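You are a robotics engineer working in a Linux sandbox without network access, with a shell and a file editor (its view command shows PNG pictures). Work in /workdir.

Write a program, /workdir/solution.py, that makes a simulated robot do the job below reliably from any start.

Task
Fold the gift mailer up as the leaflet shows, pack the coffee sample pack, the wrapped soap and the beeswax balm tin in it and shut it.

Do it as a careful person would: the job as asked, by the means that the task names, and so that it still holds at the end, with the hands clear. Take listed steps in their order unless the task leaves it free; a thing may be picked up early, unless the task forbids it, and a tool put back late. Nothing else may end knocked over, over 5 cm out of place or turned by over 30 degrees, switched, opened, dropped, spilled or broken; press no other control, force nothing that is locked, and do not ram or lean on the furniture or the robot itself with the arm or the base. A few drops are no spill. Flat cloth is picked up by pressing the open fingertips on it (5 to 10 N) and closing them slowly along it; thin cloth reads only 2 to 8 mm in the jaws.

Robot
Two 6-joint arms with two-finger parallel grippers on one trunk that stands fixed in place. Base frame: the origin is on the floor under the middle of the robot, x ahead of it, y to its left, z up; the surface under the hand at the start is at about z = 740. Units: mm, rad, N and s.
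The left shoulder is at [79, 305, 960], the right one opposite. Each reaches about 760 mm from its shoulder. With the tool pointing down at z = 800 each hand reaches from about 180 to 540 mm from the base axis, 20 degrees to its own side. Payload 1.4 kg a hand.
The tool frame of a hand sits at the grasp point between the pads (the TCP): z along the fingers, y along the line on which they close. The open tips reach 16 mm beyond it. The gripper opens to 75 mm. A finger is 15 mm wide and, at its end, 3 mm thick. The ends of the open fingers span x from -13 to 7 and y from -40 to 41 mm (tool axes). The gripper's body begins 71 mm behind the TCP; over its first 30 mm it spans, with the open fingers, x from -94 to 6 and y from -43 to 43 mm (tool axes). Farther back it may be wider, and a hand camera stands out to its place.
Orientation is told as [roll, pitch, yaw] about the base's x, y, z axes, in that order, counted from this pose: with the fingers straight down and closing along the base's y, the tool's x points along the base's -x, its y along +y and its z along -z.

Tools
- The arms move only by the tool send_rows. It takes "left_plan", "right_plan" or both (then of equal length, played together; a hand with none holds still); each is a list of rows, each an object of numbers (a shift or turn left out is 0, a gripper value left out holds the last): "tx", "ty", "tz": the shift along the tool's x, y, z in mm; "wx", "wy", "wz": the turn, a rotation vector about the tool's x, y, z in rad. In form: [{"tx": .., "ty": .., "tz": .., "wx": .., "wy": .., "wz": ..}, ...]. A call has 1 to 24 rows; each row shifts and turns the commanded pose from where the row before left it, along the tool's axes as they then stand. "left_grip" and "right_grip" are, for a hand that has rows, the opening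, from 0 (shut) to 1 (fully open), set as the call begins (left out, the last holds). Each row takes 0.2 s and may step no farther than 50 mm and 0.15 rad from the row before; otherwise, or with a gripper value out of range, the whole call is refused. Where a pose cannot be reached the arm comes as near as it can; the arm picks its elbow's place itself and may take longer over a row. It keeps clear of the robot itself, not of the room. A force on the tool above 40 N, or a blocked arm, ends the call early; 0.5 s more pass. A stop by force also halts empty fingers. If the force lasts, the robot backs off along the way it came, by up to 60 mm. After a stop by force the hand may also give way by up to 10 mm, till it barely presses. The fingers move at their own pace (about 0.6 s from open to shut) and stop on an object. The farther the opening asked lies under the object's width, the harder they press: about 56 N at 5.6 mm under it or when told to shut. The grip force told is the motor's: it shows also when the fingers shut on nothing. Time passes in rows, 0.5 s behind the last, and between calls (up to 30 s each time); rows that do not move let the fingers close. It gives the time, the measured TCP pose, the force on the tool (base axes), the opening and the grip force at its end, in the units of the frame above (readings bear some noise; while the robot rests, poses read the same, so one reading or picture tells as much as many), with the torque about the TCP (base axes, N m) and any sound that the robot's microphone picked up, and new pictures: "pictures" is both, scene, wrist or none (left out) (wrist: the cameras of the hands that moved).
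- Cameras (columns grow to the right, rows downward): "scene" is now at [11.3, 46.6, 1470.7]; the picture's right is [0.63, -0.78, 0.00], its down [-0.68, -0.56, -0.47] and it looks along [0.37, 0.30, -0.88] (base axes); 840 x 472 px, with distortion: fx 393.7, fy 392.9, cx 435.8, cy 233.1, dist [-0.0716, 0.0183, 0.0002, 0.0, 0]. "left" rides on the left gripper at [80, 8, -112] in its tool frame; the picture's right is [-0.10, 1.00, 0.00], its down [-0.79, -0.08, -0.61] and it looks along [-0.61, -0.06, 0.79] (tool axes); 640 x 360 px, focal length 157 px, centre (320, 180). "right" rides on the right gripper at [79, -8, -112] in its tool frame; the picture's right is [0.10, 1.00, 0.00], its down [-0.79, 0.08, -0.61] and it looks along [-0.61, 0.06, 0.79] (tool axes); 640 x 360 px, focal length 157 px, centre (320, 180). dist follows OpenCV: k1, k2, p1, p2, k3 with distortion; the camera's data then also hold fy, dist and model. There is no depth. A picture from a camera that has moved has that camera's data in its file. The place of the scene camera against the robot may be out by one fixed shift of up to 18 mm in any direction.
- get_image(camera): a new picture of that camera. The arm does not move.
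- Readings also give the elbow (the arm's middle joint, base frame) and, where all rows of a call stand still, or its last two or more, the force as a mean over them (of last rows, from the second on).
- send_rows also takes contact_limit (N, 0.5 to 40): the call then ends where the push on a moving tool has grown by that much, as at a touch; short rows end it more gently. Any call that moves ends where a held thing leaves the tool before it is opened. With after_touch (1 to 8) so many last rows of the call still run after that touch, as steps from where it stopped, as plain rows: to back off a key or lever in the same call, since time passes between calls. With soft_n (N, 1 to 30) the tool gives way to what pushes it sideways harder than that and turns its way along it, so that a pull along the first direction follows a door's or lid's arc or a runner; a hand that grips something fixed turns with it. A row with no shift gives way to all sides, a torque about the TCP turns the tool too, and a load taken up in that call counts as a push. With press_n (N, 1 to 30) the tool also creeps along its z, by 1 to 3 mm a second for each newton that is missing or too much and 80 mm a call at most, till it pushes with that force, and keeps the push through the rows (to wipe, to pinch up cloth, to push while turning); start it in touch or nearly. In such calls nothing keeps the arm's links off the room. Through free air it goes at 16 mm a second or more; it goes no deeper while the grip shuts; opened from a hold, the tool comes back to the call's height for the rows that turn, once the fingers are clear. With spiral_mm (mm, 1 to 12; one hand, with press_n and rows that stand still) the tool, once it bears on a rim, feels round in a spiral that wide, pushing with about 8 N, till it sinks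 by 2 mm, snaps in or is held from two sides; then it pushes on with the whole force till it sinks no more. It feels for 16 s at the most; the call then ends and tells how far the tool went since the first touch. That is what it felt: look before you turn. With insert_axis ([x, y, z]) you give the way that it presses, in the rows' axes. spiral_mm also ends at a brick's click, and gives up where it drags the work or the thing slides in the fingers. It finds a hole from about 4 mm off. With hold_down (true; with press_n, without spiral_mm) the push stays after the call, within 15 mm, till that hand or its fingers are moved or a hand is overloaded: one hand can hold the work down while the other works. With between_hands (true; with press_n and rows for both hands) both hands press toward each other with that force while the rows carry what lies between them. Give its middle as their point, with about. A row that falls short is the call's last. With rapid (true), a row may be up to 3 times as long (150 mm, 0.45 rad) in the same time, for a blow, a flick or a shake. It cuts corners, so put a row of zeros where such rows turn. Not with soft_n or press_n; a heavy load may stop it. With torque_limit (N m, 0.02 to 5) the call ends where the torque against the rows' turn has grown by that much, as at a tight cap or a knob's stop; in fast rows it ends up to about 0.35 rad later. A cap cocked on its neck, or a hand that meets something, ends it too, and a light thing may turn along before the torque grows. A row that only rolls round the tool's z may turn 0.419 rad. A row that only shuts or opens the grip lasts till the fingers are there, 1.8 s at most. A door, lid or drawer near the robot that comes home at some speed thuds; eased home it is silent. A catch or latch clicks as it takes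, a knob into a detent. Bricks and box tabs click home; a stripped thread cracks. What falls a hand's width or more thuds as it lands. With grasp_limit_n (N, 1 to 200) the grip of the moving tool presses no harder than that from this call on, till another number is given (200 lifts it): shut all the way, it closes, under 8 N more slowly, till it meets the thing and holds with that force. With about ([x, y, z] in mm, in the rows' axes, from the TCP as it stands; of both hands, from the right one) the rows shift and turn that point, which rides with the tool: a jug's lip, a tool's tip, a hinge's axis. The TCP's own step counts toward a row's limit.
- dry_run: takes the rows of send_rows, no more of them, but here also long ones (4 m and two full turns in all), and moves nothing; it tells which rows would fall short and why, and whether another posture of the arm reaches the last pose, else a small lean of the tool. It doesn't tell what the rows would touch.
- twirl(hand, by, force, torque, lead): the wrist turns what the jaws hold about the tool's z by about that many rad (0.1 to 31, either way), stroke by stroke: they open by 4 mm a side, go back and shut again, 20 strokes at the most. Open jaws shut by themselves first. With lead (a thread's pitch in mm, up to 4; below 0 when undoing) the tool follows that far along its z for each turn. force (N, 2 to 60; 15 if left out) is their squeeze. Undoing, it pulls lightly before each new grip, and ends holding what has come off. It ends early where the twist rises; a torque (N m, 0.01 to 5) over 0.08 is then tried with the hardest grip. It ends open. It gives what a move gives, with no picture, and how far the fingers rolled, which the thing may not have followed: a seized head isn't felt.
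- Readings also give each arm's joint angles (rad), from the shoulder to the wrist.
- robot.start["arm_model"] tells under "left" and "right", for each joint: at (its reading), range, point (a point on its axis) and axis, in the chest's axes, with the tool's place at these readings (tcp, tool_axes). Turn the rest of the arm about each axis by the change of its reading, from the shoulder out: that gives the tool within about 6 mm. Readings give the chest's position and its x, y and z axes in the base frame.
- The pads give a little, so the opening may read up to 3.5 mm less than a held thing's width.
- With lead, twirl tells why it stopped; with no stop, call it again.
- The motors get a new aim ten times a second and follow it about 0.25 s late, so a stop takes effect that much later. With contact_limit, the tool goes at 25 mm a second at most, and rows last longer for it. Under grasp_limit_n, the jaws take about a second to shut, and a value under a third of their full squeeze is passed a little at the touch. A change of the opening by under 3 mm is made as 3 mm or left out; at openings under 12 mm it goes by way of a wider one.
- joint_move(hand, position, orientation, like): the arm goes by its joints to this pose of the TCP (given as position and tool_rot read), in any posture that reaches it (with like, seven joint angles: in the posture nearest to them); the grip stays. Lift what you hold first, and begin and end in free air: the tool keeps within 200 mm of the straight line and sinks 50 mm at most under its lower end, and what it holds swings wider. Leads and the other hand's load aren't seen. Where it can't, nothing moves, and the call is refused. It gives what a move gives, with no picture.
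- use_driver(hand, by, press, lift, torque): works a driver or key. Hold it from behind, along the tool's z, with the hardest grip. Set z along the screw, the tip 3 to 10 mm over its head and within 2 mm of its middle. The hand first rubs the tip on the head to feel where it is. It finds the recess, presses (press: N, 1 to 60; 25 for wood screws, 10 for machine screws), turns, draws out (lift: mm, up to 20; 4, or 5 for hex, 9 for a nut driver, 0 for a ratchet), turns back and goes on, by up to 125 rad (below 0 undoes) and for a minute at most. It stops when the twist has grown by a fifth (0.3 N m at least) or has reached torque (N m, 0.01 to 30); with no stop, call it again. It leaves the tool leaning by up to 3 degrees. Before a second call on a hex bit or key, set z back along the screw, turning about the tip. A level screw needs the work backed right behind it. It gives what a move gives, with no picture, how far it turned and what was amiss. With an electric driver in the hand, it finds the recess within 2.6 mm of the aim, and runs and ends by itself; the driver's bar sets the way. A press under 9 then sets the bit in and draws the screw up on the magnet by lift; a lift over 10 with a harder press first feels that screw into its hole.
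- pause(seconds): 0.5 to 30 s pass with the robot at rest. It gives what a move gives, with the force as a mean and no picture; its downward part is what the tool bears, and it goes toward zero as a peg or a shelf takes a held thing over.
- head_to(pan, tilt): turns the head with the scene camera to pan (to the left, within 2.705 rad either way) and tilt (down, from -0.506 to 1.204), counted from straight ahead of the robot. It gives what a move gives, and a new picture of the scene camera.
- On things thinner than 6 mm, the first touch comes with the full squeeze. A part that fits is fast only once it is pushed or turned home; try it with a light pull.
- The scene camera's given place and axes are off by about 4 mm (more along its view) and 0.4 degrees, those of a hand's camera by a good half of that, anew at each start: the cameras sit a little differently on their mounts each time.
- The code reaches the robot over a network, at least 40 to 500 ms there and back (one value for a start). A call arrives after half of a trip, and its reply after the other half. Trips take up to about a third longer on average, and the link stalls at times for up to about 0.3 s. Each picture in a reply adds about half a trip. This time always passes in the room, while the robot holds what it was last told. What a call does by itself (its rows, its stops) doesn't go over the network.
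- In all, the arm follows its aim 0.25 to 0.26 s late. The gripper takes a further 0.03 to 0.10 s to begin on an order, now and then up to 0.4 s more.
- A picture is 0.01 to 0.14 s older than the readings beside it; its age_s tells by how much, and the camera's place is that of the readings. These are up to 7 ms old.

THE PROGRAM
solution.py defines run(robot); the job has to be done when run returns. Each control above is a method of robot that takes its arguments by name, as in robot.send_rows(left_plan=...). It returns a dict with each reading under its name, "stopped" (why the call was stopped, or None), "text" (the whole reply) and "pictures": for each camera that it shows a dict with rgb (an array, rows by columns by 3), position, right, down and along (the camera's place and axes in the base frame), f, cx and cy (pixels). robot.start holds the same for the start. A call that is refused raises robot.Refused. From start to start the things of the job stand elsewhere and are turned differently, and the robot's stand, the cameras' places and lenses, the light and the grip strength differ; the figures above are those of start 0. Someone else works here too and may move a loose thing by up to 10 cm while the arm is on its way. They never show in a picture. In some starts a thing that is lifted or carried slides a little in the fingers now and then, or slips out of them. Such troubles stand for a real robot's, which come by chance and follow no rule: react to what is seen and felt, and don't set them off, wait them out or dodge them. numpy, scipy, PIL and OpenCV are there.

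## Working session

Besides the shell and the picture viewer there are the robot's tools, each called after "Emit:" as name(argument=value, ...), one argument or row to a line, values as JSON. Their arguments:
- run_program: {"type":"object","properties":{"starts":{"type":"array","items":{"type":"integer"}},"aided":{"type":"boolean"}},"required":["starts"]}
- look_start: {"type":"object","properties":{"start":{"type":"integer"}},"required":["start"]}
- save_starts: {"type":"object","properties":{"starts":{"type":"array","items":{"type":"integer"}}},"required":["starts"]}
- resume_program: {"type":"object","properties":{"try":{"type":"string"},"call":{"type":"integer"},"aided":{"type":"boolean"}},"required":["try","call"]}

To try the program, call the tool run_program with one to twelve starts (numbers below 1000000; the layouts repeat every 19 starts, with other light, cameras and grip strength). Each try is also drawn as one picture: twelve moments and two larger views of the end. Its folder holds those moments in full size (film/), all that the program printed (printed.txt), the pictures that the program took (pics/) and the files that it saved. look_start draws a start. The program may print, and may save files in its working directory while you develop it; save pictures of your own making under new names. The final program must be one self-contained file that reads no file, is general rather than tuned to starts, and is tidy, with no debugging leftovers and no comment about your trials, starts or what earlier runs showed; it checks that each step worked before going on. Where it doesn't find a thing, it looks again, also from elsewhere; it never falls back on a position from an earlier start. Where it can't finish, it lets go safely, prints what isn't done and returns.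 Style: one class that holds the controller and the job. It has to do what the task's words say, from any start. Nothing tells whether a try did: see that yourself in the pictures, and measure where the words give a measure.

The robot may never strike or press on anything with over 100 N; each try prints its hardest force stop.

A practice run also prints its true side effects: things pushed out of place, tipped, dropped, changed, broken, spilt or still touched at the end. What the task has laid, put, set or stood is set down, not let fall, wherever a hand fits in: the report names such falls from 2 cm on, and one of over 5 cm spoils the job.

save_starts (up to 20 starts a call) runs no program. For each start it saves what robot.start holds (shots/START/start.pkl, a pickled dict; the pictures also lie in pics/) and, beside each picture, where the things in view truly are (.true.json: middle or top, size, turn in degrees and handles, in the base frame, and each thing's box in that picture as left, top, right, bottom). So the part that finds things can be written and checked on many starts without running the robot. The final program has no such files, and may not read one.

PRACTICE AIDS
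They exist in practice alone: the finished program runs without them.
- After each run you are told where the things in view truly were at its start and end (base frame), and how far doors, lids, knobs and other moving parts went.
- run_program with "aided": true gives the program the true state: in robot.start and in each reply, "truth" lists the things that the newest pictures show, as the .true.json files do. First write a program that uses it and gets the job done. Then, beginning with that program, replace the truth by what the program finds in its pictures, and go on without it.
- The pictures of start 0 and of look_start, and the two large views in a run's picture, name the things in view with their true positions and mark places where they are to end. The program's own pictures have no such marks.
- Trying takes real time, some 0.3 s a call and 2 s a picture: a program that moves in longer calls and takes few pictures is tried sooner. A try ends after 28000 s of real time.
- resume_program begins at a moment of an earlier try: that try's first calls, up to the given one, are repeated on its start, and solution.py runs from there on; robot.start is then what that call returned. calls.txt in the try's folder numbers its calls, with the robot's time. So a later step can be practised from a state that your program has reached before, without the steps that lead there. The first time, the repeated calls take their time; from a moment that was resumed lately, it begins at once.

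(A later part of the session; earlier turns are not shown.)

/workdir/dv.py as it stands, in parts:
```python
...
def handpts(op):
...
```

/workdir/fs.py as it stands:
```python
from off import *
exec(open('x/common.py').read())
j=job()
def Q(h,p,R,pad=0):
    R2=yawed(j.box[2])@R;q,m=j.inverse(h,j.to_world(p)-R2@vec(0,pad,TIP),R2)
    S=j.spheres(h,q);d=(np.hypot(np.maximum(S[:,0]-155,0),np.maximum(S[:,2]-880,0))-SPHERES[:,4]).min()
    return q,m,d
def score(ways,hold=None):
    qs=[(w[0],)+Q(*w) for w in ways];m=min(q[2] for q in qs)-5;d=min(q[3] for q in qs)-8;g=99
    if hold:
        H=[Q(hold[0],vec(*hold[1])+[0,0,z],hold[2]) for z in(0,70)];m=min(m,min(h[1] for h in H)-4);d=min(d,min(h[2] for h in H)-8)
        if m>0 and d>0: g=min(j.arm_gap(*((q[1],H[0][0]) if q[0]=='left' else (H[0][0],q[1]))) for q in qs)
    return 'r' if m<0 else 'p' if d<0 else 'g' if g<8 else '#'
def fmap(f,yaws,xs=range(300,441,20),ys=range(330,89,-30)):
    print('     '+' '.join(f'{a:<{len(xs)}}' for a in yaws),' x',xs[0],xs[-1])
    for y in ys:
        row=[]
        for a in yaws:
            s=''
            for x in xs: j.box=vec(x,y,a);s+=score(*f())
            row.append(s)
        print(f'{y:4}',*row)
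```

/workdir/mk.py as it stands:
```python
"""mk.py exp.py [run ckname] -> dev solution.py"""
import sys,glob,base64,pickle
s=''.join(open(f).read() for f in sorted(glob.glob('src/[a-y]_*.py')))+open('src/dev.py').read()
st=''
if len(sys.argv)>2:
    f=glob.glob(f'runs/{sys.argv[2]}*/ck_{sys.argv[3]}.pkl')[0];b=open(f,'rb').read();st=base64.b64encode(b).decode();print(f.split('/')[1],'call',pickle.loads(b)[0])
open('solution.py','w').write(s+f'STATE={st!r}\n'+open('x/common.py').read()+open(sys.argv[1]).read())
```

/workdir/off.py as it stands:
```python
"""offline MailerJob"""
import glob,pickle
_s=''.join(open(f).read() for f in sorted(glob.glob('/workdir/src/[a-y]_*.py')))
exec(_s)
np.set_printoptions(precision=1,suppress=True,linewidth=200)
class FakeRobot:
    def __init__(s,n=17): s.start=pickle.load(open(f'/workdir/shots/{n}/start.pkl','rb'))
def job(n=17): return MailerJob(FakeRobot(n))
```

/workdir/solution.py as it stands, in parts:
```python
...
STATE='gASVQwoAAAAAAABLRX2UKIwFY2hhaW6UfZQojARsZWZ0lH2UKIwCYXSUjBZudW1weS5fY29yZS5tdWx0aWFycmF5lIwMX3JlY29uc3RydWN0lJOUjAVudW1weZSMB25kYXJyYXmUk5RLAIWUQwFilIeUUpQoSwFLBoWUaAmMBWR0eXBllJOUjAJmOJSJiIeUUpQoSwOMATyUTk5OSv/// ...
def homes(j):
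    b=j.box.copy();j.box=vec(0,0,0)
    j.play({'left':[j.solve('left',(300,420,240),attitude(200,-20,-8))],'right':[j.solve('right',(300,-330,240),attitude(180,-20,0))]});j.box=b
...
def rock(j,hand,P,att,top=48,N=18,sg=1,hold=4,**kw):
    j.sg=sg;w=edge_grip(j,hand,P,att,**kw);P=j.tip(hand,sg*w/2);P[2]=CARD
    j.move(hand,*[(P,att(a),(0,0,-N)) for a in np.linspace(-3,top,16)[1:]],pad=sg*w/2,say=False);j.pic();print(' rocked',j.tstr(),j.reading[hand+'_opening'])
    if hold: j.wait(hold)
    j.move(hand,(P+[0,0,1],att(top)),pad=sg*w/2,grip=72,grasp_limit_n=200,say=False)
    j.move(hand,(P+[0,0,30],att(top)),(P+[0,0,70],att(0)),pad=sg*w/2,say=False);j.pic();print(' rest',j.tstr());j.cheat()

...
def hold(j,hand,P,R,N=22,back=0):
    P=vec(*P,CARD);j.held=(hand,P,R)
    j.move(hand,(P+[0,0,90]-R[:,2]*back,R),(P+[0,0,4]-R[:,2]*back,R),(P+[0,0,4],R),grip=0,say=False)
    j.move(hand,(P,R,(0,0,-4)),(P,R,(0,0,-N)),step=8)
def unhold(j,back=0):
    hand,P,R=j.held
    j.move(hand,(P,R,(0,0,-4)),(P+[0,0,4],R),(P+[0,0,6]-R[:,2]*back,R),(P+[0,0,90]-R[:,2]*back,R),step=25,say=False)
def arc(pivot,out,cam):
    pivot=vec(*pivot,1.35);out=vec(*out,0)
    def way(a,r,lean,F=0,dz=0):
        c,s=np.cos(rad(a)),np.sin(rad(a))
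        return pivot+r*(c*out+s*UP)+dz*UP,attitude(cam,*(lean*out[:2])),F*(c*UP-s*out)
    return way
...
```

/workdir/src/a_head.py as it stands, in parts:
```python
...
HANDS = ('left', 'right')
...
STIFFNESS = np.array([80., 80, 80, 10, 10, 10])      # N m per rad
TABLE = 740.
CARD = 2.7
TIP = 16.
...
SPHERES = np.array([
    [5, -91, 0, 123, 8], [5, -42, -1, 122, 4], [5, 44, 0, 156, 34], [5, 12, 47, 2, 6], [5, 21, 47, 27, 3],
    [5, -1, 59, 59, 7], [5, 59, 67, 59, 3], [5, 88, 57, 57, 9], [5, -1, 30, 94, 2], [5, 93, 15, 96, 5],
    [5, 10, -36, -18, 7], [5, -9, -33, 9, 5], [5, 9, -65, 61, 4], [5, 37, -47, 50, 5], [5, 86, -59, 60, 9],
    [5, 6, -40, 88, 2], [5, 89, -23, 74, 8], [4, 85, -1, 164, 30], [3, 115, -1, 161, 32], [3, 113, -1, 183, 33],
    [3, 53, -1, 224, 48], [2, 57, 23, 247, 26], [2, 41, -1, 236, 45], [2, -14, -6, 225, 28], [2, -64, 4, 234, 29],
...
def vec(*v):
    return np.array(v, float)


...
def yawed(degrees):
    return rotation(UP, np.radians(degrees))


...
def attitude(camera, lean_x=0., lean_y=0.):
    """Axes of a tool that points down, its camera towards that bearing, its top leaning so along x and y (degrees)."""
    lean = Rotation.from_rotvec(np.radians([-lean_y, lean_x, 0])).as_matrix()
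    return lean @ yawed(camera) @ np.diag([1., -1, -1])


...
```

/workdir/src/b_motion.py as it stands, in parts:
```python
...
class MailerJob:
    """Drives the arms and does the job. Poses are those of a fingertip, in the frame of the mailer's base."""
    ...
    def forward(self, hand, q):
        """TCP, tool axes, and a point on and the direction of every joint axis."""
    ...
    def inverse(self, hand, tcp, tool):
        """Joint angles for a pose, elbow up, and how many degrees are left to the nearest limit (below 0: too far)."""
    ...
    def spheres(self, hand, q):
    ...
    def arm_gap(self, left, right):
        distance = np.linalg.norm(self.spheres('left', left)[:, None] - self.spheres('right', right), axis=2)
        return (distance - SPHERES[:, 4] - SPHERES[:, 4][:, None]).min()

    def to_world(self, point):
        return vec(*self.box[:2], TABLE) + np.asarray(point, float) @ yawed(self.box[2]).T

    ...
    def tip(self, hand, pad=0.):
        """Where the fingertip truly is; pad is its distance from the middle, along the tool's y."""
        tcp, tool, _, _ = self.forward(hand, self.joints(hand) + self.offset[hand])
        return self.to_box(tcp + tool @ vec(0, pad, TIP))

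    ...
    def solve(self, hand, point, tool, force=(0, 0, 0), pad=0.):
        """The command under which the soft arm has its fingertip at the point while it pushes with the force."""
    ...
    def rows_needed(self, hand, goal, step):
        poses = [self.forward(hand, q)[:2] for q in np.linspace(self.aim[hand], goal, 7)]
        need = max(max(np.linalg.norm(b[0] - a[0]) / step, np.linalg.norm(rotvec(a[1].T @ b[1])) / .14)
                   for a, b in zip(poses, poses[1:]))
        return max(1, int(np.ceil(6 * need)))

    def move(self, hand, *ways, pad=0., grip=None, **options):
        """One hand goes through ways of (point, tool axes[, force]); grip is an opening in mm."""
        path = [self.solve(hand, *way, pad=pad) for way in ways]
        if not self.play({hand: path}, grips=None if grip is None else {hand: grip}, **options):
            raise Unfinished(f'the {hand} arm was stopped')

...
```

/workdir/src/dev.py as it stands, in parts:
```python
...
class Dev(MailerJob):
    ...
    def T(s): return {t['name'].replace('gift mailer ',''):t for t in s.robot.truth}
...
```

```bash
cd /workdir; cat > t1.py <<'E'
from fs import *
import dv
j.box=vec(365,178,-1);j.offset={'left':np.radians([.43,-1.3,1.55,-1.1,1.88,1.2]),'right':np.radians([-.18,.16,.74,-.93,.42,1.48])}
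HP,l=dv.handpts(75)
R=attitude(180,-22,-19);p=vec(-45,0,CARD)
j.aim['right']=j.solve('right',p+[0,0,4],R);a=j.solve('right',p,R,(0,0,-4));n1=j.rows_needed('right',a,8);j.aim['right']=a;b=j.solve('right',p,R,(0,0,-22));n2=j.rows_needed('right',b,8);print(n1,n2)
for k in range(0,n2+1):
    q=a+(b-a)*k/n2;S=j.spheres('right',q);t,T,_,_=j.forward('right',q);W=t+HP@T.T
    d=np.hypot(np.maximum(S[:,0]-155,0),np.maximum(S[:,2]-880,0))-SPHERES[:,4];e=np.hypot(np.maximum(W[:,0]-155,0),np.maximum(W[:,2]-865,0));print(n1+k,d.min().round(),d.argmin(),S[d.argmin()],e.min().round(),W[e.argmin()],t)
E
python t1.py
```

```text
5 17
5 13.0 0 [176.1 128.  820. ] 9.0 [163.7 146.1 834.8] [302.6 157.1 739. ]
6 11.0 0 [174.3 124.4 816.5] 7.0 [162.  142.8 831. ] [300.  152.1 733.6]
7 10.0 0 [172.5 120.8 813. ] 5.0 [160.3 139.5 827.2] [297.3 147.  728.4]
8 8.0 0 [170.7 117.2 809.6] 4.0 [158.6 136.2 823.6] [294.6 141.9 723.3]
9 6.0 0 [168.9 113.6 806.3] 2.0 [156.9 132.8 820. ] [291.9 136.7 718.3]
10 4.0 0 [167.  110.  803.1] 0.0 [155.2 129.4 816.6] [289.1 131.5 713.5]
11 2.0 0 [165.1 106.3 799.9] 0.0 [154.8 104.3 810.3] [286.4 126.2 708.7]
12 0.0 0 [163.3 102.6 796.9] 0.0 [154.5  79.  804.9] [283.6 120.9 704.1]
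13 -2.0 0 [161.4  98.9 794. ] 0.0 [152.7  75.4 802.5] [280.7 115.5 699.7]
14 -4.0 0 [159.5  95.2 791.1] 0.0 [150.9  71.9 800.2] [277.9 110.1 695.3]
15 -5.0 0 [157.6  91.5 788.3] 0.0 [153.4  69.5 780.6] [275.  104.6 691.1]
16 -7.0 0 [155.7  87.7 785.7] 0.0 [151.5  65.6 778.4] [272.1  99.1 687. ]
17 -8.0 0 [153.8  84.  783.1] 0.0 [153.4  62.3 758.7] [269.2  93.6 683.1]
18 -8.0 0 [151.8  80.2 780.6] 0.0 [151.3  58.1 756.6] [266.2  88.  679.3]
19 -8.0 0 [149.9  76.4 778.2] 0.0 [149.2  53.8 754.7] [263.3  82.4 675.6]
20 -8.0 0 [148.   72.7 775.9] 0.0 [154.7  95.8 789.8] [260.3  76.8 672. ]
21 -8.0 0 [146.1  68.9 773.6] 0.0 [154.5  70.3 788.3] [257.3  71.1 668.6]
22 -8.0 0 [144.1  65.1 771.5] 0.0 [154.4  45.  787.7] [254.3  65.4 665.3]
```

```bash
cd /workdir
python - <<'E'
s=open('src/b_motion.py').read()
s=s.replace('''    def to_world(''','''    def platform_gap(self, hand, q):
        centres = self.spheres(hand, q)
        return (np.linalg.norm(np.maximum(centres[:, [0, 2]] - PLATFORM, 0), axis=1) - SPHERES[:, 4]).min()

    def to_world(''')
open('src/b_motion.py','w').write(s)
s=open('src/a_head.py').read()
s=s.replace("TABLE = 740.\n","PLATFORM = (155, 880)                                # x and z of the front edge of the robot's own platform\nTABLE = 740.\n")
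open('src/a_head.py','w').write(s)
E
cat > dry.py <<'E'
"""dry.py [start] : run solution.py's main offline (ideal arms, box stays where the script thinks); reports reach/guard trouble"""
import sys,pickle,numpy as np
G={'__name__':'sol'};exec(open('solution.py').read(),G);globals().update(G)
from scipy.spatial.transform import Rotation
class Fake(Dev):
    quiet=True
    def cheat(s): pass
    def tstr(s): return ''
    def pic(s,*a,**k): pass
    def check(s,n): print('--',n)
    def wait(s,t): pass
    def joints(s,h): return s.aim[h] if 'aim' in s.__dict__ else MailerJob.joints(s,h)
    def solve(s,hand,p,R,force=(0,0,0),pad=0.):
        try: return MailerJob.solve(s,hand,p,R,force,pad)
        except Unfinished:
            R2=yawed(s.box[2])@R;q,m=s.inverse(hand,s.to_world(p)-R2@vec(0,pad,TIP),R2);print('REACH',hand,np.array(p,float),round(m),np.degrees(q).round());return q
    def play(s,paths,step=40,grips=None,**o):
        g=p=999
        for i in range(max(map(len,paths.values()))):
            goal={h:(paths[h][min(i,len(paths[h])-1)] if h in paths else s.aim[h]) for h in HANDS}
            for f in np.linspace(0,1,6):
                q={h:s.aim[h]+f*(goal[h]-s.aim[h]) for h in HANDS};g=min(g,s.arm_gap(q['left'],q['right']));p=min(p,*[s.platform_gap(h,q[h]) for h in paths])
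            s.aim=goal
        for h,w in (grips or {}).items(): s.reading[h+'_opening']=w or 50*(o.get('grasp_limit_n',200)<20)
        if g<8 or p<15: print('GUARD',list(paths),[s.tip(h) for h in paths],'arm',round(g),'platform',round(p))
        return True
class R: start=pickle.load(open('shots/17/start.pkl','rb'));n=0
j=Fake(R())
if STATE: j.__dict__.update({k:v for k,v in pickle.loads(base64.b64decode(STATE))[1].items() if k!='chain'})
if len(sys.argv)>1: j.box=np.array(eval(sys.argv[1]),float)
import builtins;pr=builtins.print
G['print']=lambda *a,**k:None
main(j)
E
cat > x/b.py <<'E'
def walls(j):
    j.cheat();rock(j,'left',vec(-20,189.8,CARD),lambda a:attitude(180,0,-a),sg=-1,w=62);j.check('rocked')
    hold(j,'left',(0,38),attitude(180,-5,32),N=14)
    w=arc((10,-49),(0,-1),180)
    j.move('right',w(3,75,45,dz=70),w(3,75,45),w(6,47,45),grip=0,step=25,say=False)
    j.move('right',w(20,44,45,1),w(40,43,45,2),w(60,43,45,2.5),w(80,42,45,3),w(100,41,48,4),w(120,40,52,4.5),w(135,40,56,5),step=15,say=False)
    P,R,_=w(139,39,58);j.move('right',(P,R,(0,3,-6)),(P,R,(0,3,-12)),step=10);j.pic()
    unhold(j)
    w=arc((0,49),(0,1),180)
    j.move('left',w(1,218,45,dz=70),w(1,218,45),w(1.5,189,45),grip=0,step=25,say=False)
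    for ways in([w(10,185,45),w(30,178,45,.5),w(50,172,45,.7)],[w(60,120,50,1.2),w(62,80,50,2),w(62,42,50,3)],[w(80,42,45,3.5),w(100,42,40,4.5)],[w(120,42,35,5)],[w(135,42,35,6)],[w(140,42,35,9)]):
        j.move('left',*ways,step=20);j.pic()
    print(j.tstr(),j.tip('right')-P);j.wait(8)
    j.move('left',w(125,42,35,3),w(100,42,40,1),w(60,42,45),w(45,120,45),step=25,say=False)
    w=arc((10,-49),(0,-1),180)
    j.move('right',w(135,40,56,4),w(110,41,50,1.5),w(65,43,45),w(65,110,45),step=25,say=False);homes(j);j.pic();print(j.tstr())
def main(j):
    walls(j);j.check('walls')
E
python mk.py x/b.py 028 rock; python dry.py; for b in 330,296,20 400,100,10; do echo $b; python dry.py $b; done
```

```text
028_start17 call 42
-- rocked
REACH left [  0.  267.   75.2] -1 [-37.  60.  63.  89.  56. -48.]
-- walls
330,296,20
GUARD ['left'] [array([-20. , 220.8,   4.1])] arm 310 platform -8
GUARD ['left'] [array([-21.3, 217.1, -15.6])] arm 708 platform -8
GUARD ['left'] [array([-21.3, 217.1, -15.6])] arm 713 platform -8
GUARD ['left'] [array([-18. , 177.8, -20.6])] arm 599 platform -8
-- rocked
REACH right [ 10.  -95.7   6.3] -6 [45. 92. 14. 51. 50. 34.]
REACH right [ 10.  -90.3  16.4] -8 [46. 91. 14. 52. 51. 34.]
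REACH right [ 10.  -81.9  29. ] -13 [47. 89. 14. 53. 51. 35.]
REACH right [ 10.  -70.5  38.6] -20 [48. 88. 14. 53. 51. 37.]
REACH right [ 10.  -56.3  42.7] -30 [49. 88. 14. 52. 52. 38.]
REACH right [ 10.  -41.9  41.7] -30 [50. 89. 14. 48. 50. 40.]
REACH right [ 10. -29.  36.] -27 [50. 91. 14. 43. 47. 43.]
REACH right [ 10.  -20.7  29.6] -22 [50. 93. 14. 36. 44. 46.]
REACH right [ 10.  -19.6  26.9] -18 [50. 94. 14. 33. 43. 47.]
REACH right [ 10.  -19.6  26.9] -18 [50. 94. 14. 33. 43. 47.]
GUARD ['left'] [array([ 0. , 38. , 92.7])] arm 7 platform 30
GUARD ['left'] [array([  0. , 238. ,   6.3])] arm 29 platform -8
GUARD ['left'] [array([ -0.8, 156.6, 135.8])] arm 156 platform -8
GUARD ['left'] [array([-3.7, 29. , 48.8])] arm 3 platform 25
GUARD ['left'] [array([-2.9, 17.8, 39.5])] arm -1 platform 42
GUARD ['left'] [array([-2.6, 12.3, 28.9])] arm 2 platform 49
GUARD ['left'] [array([  0. , 133.9,  86.2])] arm 5 platform 22
REACH right [ 10.  -20.7  29.6] -22 [50. 93. 14. 36. 44. 46.]
REACH right [ 10.  -35.   39.9] -29 [50. 90. 14. 46. 48. 42.]
REACH right [ 10.  -67.2  40.3] -22 [48. 88. 14. 53. 51. 37.]
REACH right [ 10.  -95.5 101. ] -15 [45. 81. 14. 62. 50. 34.]
-- walls
400,100,10
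-- rocked
GUARD ['left'] [array([-4.2, 10.5, 18.9])] arm 7 platform 132
GUARD ['left'] [array([  0. , 133.9,  86.2])] arm 7 platform 119
-- walls
```

```bash
cd /workdir; sed -i 's/arc((10,-49)/arc((20,-49)/g; s/arc((0,49)/arc((-30,49)/; s/w(1,218,45,dz=70)/w(1,218,40,dz=45)/' x/b.py; python mk.py x/b.py 028 rock; python dry.py
```

```text
028_start17 call 42
-- rocked
-- walls
```

Emit:
resume_program(
  try="028_start17",
  call=42,
  aided=true,
)

```text
start 17: the program ran to its end; ended at 186 s after 35 calls; force stops 0; side effects: none; picture: runs/034_start17/film.png
truly, at the start (base frame, mm): gift mailer middle [367.0, 133.0, 741.0], turned -81.0 degrees; coffee sample pack middle [437.0, -128.0, 756.0], turned -81.0 degrees; gift mailer inside top [371.0, 134.0, 743.0], turned -81.0 degrees; wrapped soap middle [351.0, -141.0, 756.0], turned -81.0 degrees; beeswax balm tin middle [279.0, -152.0, 756.0], turned -81.0 degrees; goods board middle [363.0, -139.0, 744.0], turned -81.0 degrees; gift mailer front wall middle [293.0, 122.0, 741.0], turned to 0.0 degrees (shut 90.0, open 0.0); gift mailer right inner wall middle [393.0, -39.0, 741.0], turned to 0.0 degrees (shut 90.0, open 0.0); gift mailer right front ear middle [310.0, 17.0, 741.0], turned to -0.0 degrees (shut 90.0, open 0.0); gift mailer right wall top middle [389.0, -10.0, 741.0], turned to -0.0 degrees (shut 90.0, open 0.0); gift mailer left front ear middle [278.0, 227.0, 741.0], turned to -0.0 degrees (shut 90.0, open 0.0); gift mailer right outer wall middle [384.0, 19.0, 741.0], turned to -0.0 degrees (shut 90.0, open 0.0); gift mailer left outer wall middle [349.0, 247.0, 741.0], turned to -0.0 degrees (shut 90.0, open 0.0); gift mailer left wall top middle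 [345.0, 276.0, 741.0], turned to -0.0 degrees (shut 90.0, open 0.0); gift mailer back wall middle [442.0, 144.0, 741.0], turned to -0.0 degrees (shut 90.0, open 0.0); gift mailer right back ear middle [456.0, 39.0, 741.0], turned to 0.0 degrees (shut 90.0, open 0.0)
truly, at the end (base frame, mm): gift mailer middle [360.0, 172.0, 741.0], turned 10.0 degrees; coffee sample pack middle [437.0, -128.0, 756.0], turned -81.0 degrees; gift mailer inside top [359.0, 176.0, 743.0], turned 10.0 degrees; wrapped soap middle [351.0, -141.0, 756.0], turned -81.0 degrees; beeswax balm tin middle [279.0, -152.0, 756.0], turned -81.0 degrees; gift mailer lid middle [353.0, 214.0, 837.0], turned to 35.4 degrees (shut 90.0, open 0.0); gift mailer tuck flap middle [359.0, 179.0, 896.0], turned to 25.2 degrees (shut 90.0, open 0.0); gift mailer left lid wing middle [258.0, 198.0, 837.0], turned to 0.1 degrees (shut 90.0, open 0.0); gift mailer right lid wing middle [448.0, 230.0, 837.0], turned to 0.1 degrees (shut 90.0, open 0.0); gift mailer back wall middle [351.0, 226.0, 768.0], turned to 77.4 degrees (shut 90.0, open 0.0); gift mailer left back ear middle [246.0, 209.0, 766.0], turned to -1.4 degrees (shut 90.0, open 0.0); goods board middle [363.0, -139.0, 744.0], turned -81.0 degrees; gift mailer right back ear middle [455.0, 244.0, 766.0], turned to -1.4 degrees (shut 90.0, open 0.0); yellow t-shirt middle [537.0, -385.0, 773.0], its own corners (two of the hem, then the upper outer ends) [[540.0, -451.0, 741.0], [542.0, -395.0, 741.0], [635.0, -357.0, 741.0], [459.0, -443.0, 746.0]], the middle of its top edge [543.0, -303.0, 742.0], 20% lying open; gift mailer left outer wall middle [246.0, 153.0, 742.0], turned to 0.5 degrees (shut 90.0, open 0.0); gift mailer left wall top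 middle [217.0, 148.0, 742.0], turned to -0.1 degrees (shut 90.0, open 0.0)
truly, parts that move: gift mailer front wall turns from 90 (shut) to 0 (open) degrees: 0 at the start, 0 to 57 on the way, 30.4 at the end; gift mailer right inner wall turns from 90 (shut) to 0 (open) degrees: 0 at the start, 0 to 0 on the way, 0 at the end; gift mailer right front ear turns from 90 (shut) to 0 (open) degrees: -0 at the start, -0 to 0.1 on the way, 0 at the end; gift mailer right wall top turns from 90 (shut) to 0 (open) degrees: -0 at the start, -0 to 0.1 on the way, 0.1 at the end; gift mailer left front ear turns from 90 (shut) to 0 (open) degrees: -0 at the start, -0 to -0 on the way, 0 at the end; gift mailer right outer wall turns from 90 (shut) to 0 (open) degrees: -0 at the start, -0 to 2.9 on the way, 0.5 at the end; gift mailer left outer wall turns from 90 (shut) to 0 (open) degrees: -0 at the start, -0 to 3.1 on the way, 0.5 at the end; gift mailer left wall top turns from 90 (shut) to 0 (open) degrees: -0 at the start, -0.1 to -0 on the way, -0.1 at the end
edge grip 48.2 14.3
 rocked box 365,178,-1 tf=51 42.5
 rest box 365,177,-1 tf=26
checkpoint rocked 52 box 365,177,-1 tf=26
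54 l to [ 0.  38.   2.7] at [-0.8 42.8  2.9] F [ 1.  0. 14.] op 0 gap 522 box 365,177,-1 fw=25
57 r to [ 20.  -19.6  26.9] at [ 19.3 -45.4  -3. ] F [ 1. -9. 12.] op 0 gap 46 box 366,180,0 tilt 2 fw=53 bw=2
61 l to [-30.  159.6 133.1] at [-32.4 170.6 130.4] F [1. 5. 1.] op 0 gap 211 box 371,186,6 tilt 18 fw=57 bw=13 l=11 tf=29
63 l to [-30.   68.7  38.4] at [-33.2  69.7  44.3] F [-4.  3.  2.] op 0 gap 91 box 368,156,12 tilt 17 fw=44 bw=38 l=78 tf=27
65 l to [-30.   41.7  42.7] at [-36.5  54.9  46.1] F [-2. 13.  8.] op 0 gap 57 box 368,156,13 tilt 17 fw=44 bw=64 l=70 tf=27 low=3 row=2
67 l to [-30.   28.   37.7] at [-29.1  25.   57.4] F [-2.  4. 10.] op 0 gap 41 box 368,156,13 tilt 17 fw=44 bw=100 l=60 tf=27 lbe=-3 low=3 row=3
69 l to [-30.   19.3  31. ] at [-23.2   1.8  53.3] F [-1. -0. 10.] op 0 gap 34 box 368,156,13 tilt 17 fw=44 bw=128 l=42 tf=26 lbe=-4 low=3 row=3
71 l to [-30.   16.8  28.3] at [-22.6  -2.8  47.5] F [-0. -0. 10.] op 0 gap 32 box 368,156,13 tilt 17 fw=44 bw=138 l=31 tf=25 lbe=-4 low=3 row=2
box 368,156,13 tilt 17 fw=44 bw=138 l=31 tf=25 lbe=-4 low=3 row=2 [ -0.7 -25.3 -29.8]
box 360,172,10 bw=77 l=35 tf=25
checkpoint walls 77 box 360,172,10 bw=77 l=35 tf=25
```

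```bash
cd /workdir; sed -i "s/    j.cheat();rock(j,'left',vec(-20,189.8.*/    j.cheat()/; s/hold(j,'left',(0,38),attitude(180,-5,32),N=14)/hold(j,'left',(-15,10),attitude(180,-5,35),N=16)/; s/arc((20,-49)/arc((30,-49)/g; s/(0,3,-12)/(0,3,-14)/" x/b.py; python mk.py x/b.py 034 rocked; python dry.py
```

```text
034_start17 call 52
-- walls
```

Emit:
resume_program(
  try="034_start17",
  call=52,
  aided=true,
)

```text
start 17: the program ran to its end; ended at 187 s after 25 calls; force stops 0; side effects: none; picture: runs/035_start17/film.png
truly, at the start (base frame, mm): gift mailer middle [367.0, 133.0, 741.0], turned -81.0 degrees; coffee sample pack middle [437.0, -128.0, 756.0], turned -81.0 degrees; gift mailer inside top [371.0, 134.0, 743.0], turned -81.0 degrees; wrapped soap middle [351.0, -141.0, 756.0], turned -81.0 degrees; beeswax balm tin middle [279.0, -152.0, 756.0], turned -81.0 degrees; goods board middle [363.0, -139.0, 744.0], turned -81.0 degrees; gift mailer front wall middle [293.0, 122.0, 741.0], turned to 0.0 degrees (shut 90.0, open 0.0); gift mailer right inner wall middle [393.0, -39.0, 741.0], turned to 0.0 degrees (shut 90.0, open 0.0); gift mailer right front ear middle [310.0, 17.0, 741.0], turned to -0.0 degrees (shut 90.0, open 0.0); gift mailer right wall top middle [389.0, -10.0, 741.0], turned to -0.0 degrees (shut 90.0, open 0.0); gift mailer left front ear middle [278.0, 227.0, 741.0], turned to -0.0 degrees (shut 90.0, open 0.0); gift mailer right outer wall middle [384.0, 19.0, 741.0], turned to -0.0 degrees (shut 90.0, open 0.0); gift mailer left outer wall middle [349.0, 247.0, 741.0], turned to -0.0 degrees (shut 90.0, open 0.0); gift mailer left wall top middle [345.0, 276.0, 741.0], turned to -0.0 degrees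 (shut 90.0, open 0.0); gift mailer back wall middle [442.0, 144.0, 741.0], turned to -0.0 degrees (shut 90.0, open 0.0); gift mailer right back ear middle [456.0, 39.0, 741.0], turned to 0.0 degrees (shut 90.0, open 0.0)
truly, at the end (base frame, mm): gift mailer middle [361.0, 195.0, 742.0], turned 3.0 degrees; coffee sample pack middle [437.0, -128.0, 756.0], turned -81.0 degrees; gift mailer inside top [361.0, 199.0, 743.0], turned 3.0 degrees; wrapped soap middle [351.0, -141.0, 756.0], turned -81.0 degrees; beeswax balm tin middle [279.0, -152.0, 756.0], turned -81.0 degrees; gift mailer tuck flap middle [357.0, 275.0, 874.0], turned to -2.8 degrees (shut 90.0, open 0.0); gift mailer left lid wing middle [261.0, 281.0, 805.0], turned to -1.3 degrees (shut 90.0, open 0.0); gift mailer lid middle [357.0, 286.0, 804.0], turned to 82.4 degrees (shut 90.0, open 0.0); gift mailer right lid wing middle [452.0, 292.0, 805.0], turned to -1.3 degrees (shut 90.0, open 0.0); gift mailer back wall middle [357.0, 270.0, 750.0], turned to 17.9 degrees (shut 90.0, open 0.0); gift mailer left back ear middle [252.0, 262.0, 749.0], turned to 0.0 degrees (shut 90.0, open 0.0); goods board middle [363.0, -139.0, 744.0], turned -81.0 degrees; gift mailer right back ear middle [463.0, 274.0, 749.0], turned to 0.1 degrees (shut 90.0, open 0.0); yellow t-shirt middle [537.0, -385.0, 773.0], its own corners (two of the hem, then the upper outer ends) [[540.0, -451.0, 741.0], [542.0, -395.0, 741.0], [635.0, -357.0, 741.0], [459.0, -443.0, 746.0]], the middle of its top edge [543.0, -303.0, 742.0], 20% lying open; gift mailer left outer wall middle [247.0, 189.0, 742.0], turned to 0.0 degrees (shut 90.0, open 0.0); gift mailer left wall top middle [217.0, 187.0, 742.0], turned to -0.0 degrees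 (shut 90.0, open 0.0)
truly, parts that move: gift mailer front wall turns from 90 (shut) to 0 (open) degrees: 0 at the start, 0 to 144.6 on the way, 86.3 at the end; gift mailer right inner wall turns from 90 (shut) to 0 (open) degrees: 0 at the start, 0 to 0 on the way, -0 at the end; gift mailer right front ear turns from 90 (shut) to 0 (open) degrees: -0 at the start, -18.3 to 0.1 on the way, -7.4 at the end; gift mailer right wall top turns from 90 (shut) to 0 (open) degrees: -0 at the start, -0 to 0.1 on the way, 0.1 at the end; gift mailer left front ear turns from 90 (shut) to 0 (open) degrees: -0 at the start, -18.3 to -0 on the way, -7.3 at the end; gift mailer right outer wall turns from 90 (shut) to 0 (open) degrees: -0 at the start, -0 to 0.1 on the way, 0.1 at the end; gift mailer left outer wall turns from 90 (shut) to 0 (open) degrees: -0 at the start, -0 to 0.1 on the way, 0 at the end; gift mailer left wall top turns from 90 (shut) to 0 (open) degrees: -0 at the start, -0 to -0 on the way, -0 at the end
54 l to [-15.   10.    2.7] at [-16.6  14.2   2.6] F [ 0.  0. 17.] op 0 gap 503 box 365,177,-1 fw=25
57 r to [ 30.  -19.6  26.9] at [ 29.1 -20.8  20. ] F [ 1. -3. 10.] op 0 gap 39 box 365,177,-1 fw=140 lfe=-11 rfe=-11
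61 l to [-30.  159.6 133.1] at [-30.6 166.9 129.8] F [ 2.  4. -1.] op 0 gap 222 box 365,177,-1 fw=143 bw=32 l=14 tf=36 lfe=-14 rfe=-14
63 l to [-30.   68.7  38.4] at [-27.   69.4  55.4] F [-1.  5.  7.] op 0 gap 100 box 365,176,-1 fw=144 bw=46 l=94 tf=27 rfe=-16
65 l to [-30.   41.7  42.7] at [-26.6  42.2  55.2] F [3. 7. 5.] op 0 gap 67 box 365,175,0 fw=144 bw=51 l=115 tf=18 rfe=-16
67 l to [-30.   28.   37.7] at [-26.9  27.6  46.8] F [1. 6. 4.] op 0 gap 50 box 365,175,0 fw=144 bw=42 l=131 tf=-5 lfe=-16 rfe=-16
69 l to [-30.   19.3  31. ] at [-27.3  21.2  39.9] F [3. 7. 9.] op 0 gap 42 box 365,175,0 fw=144 bw=41 l=138 tf=-19 lfe=-16 rfe=-16
71 l to [-30.   16.8  28.3] at [-27.5  15.1  37.9] F [-0.  5.  9.] op 0 gap 38 box 365,175,0 fw=144 bw=43 l=139 tf=-26 lfe=-17 llw=-2 rfe=-17 rlw=-2
box 365,175,0 fw=144 bw=43 l=139 tf=-25 lfe=-17 llw=-3 rfe=-17 rlw=-3 [ -0.3  -4.8 -11.4]
box 361,195,3 bw=18 l=82 tf=-3
checkpoint walls 77 box 361,195,3 bw=18 l=82 tf=-3
```

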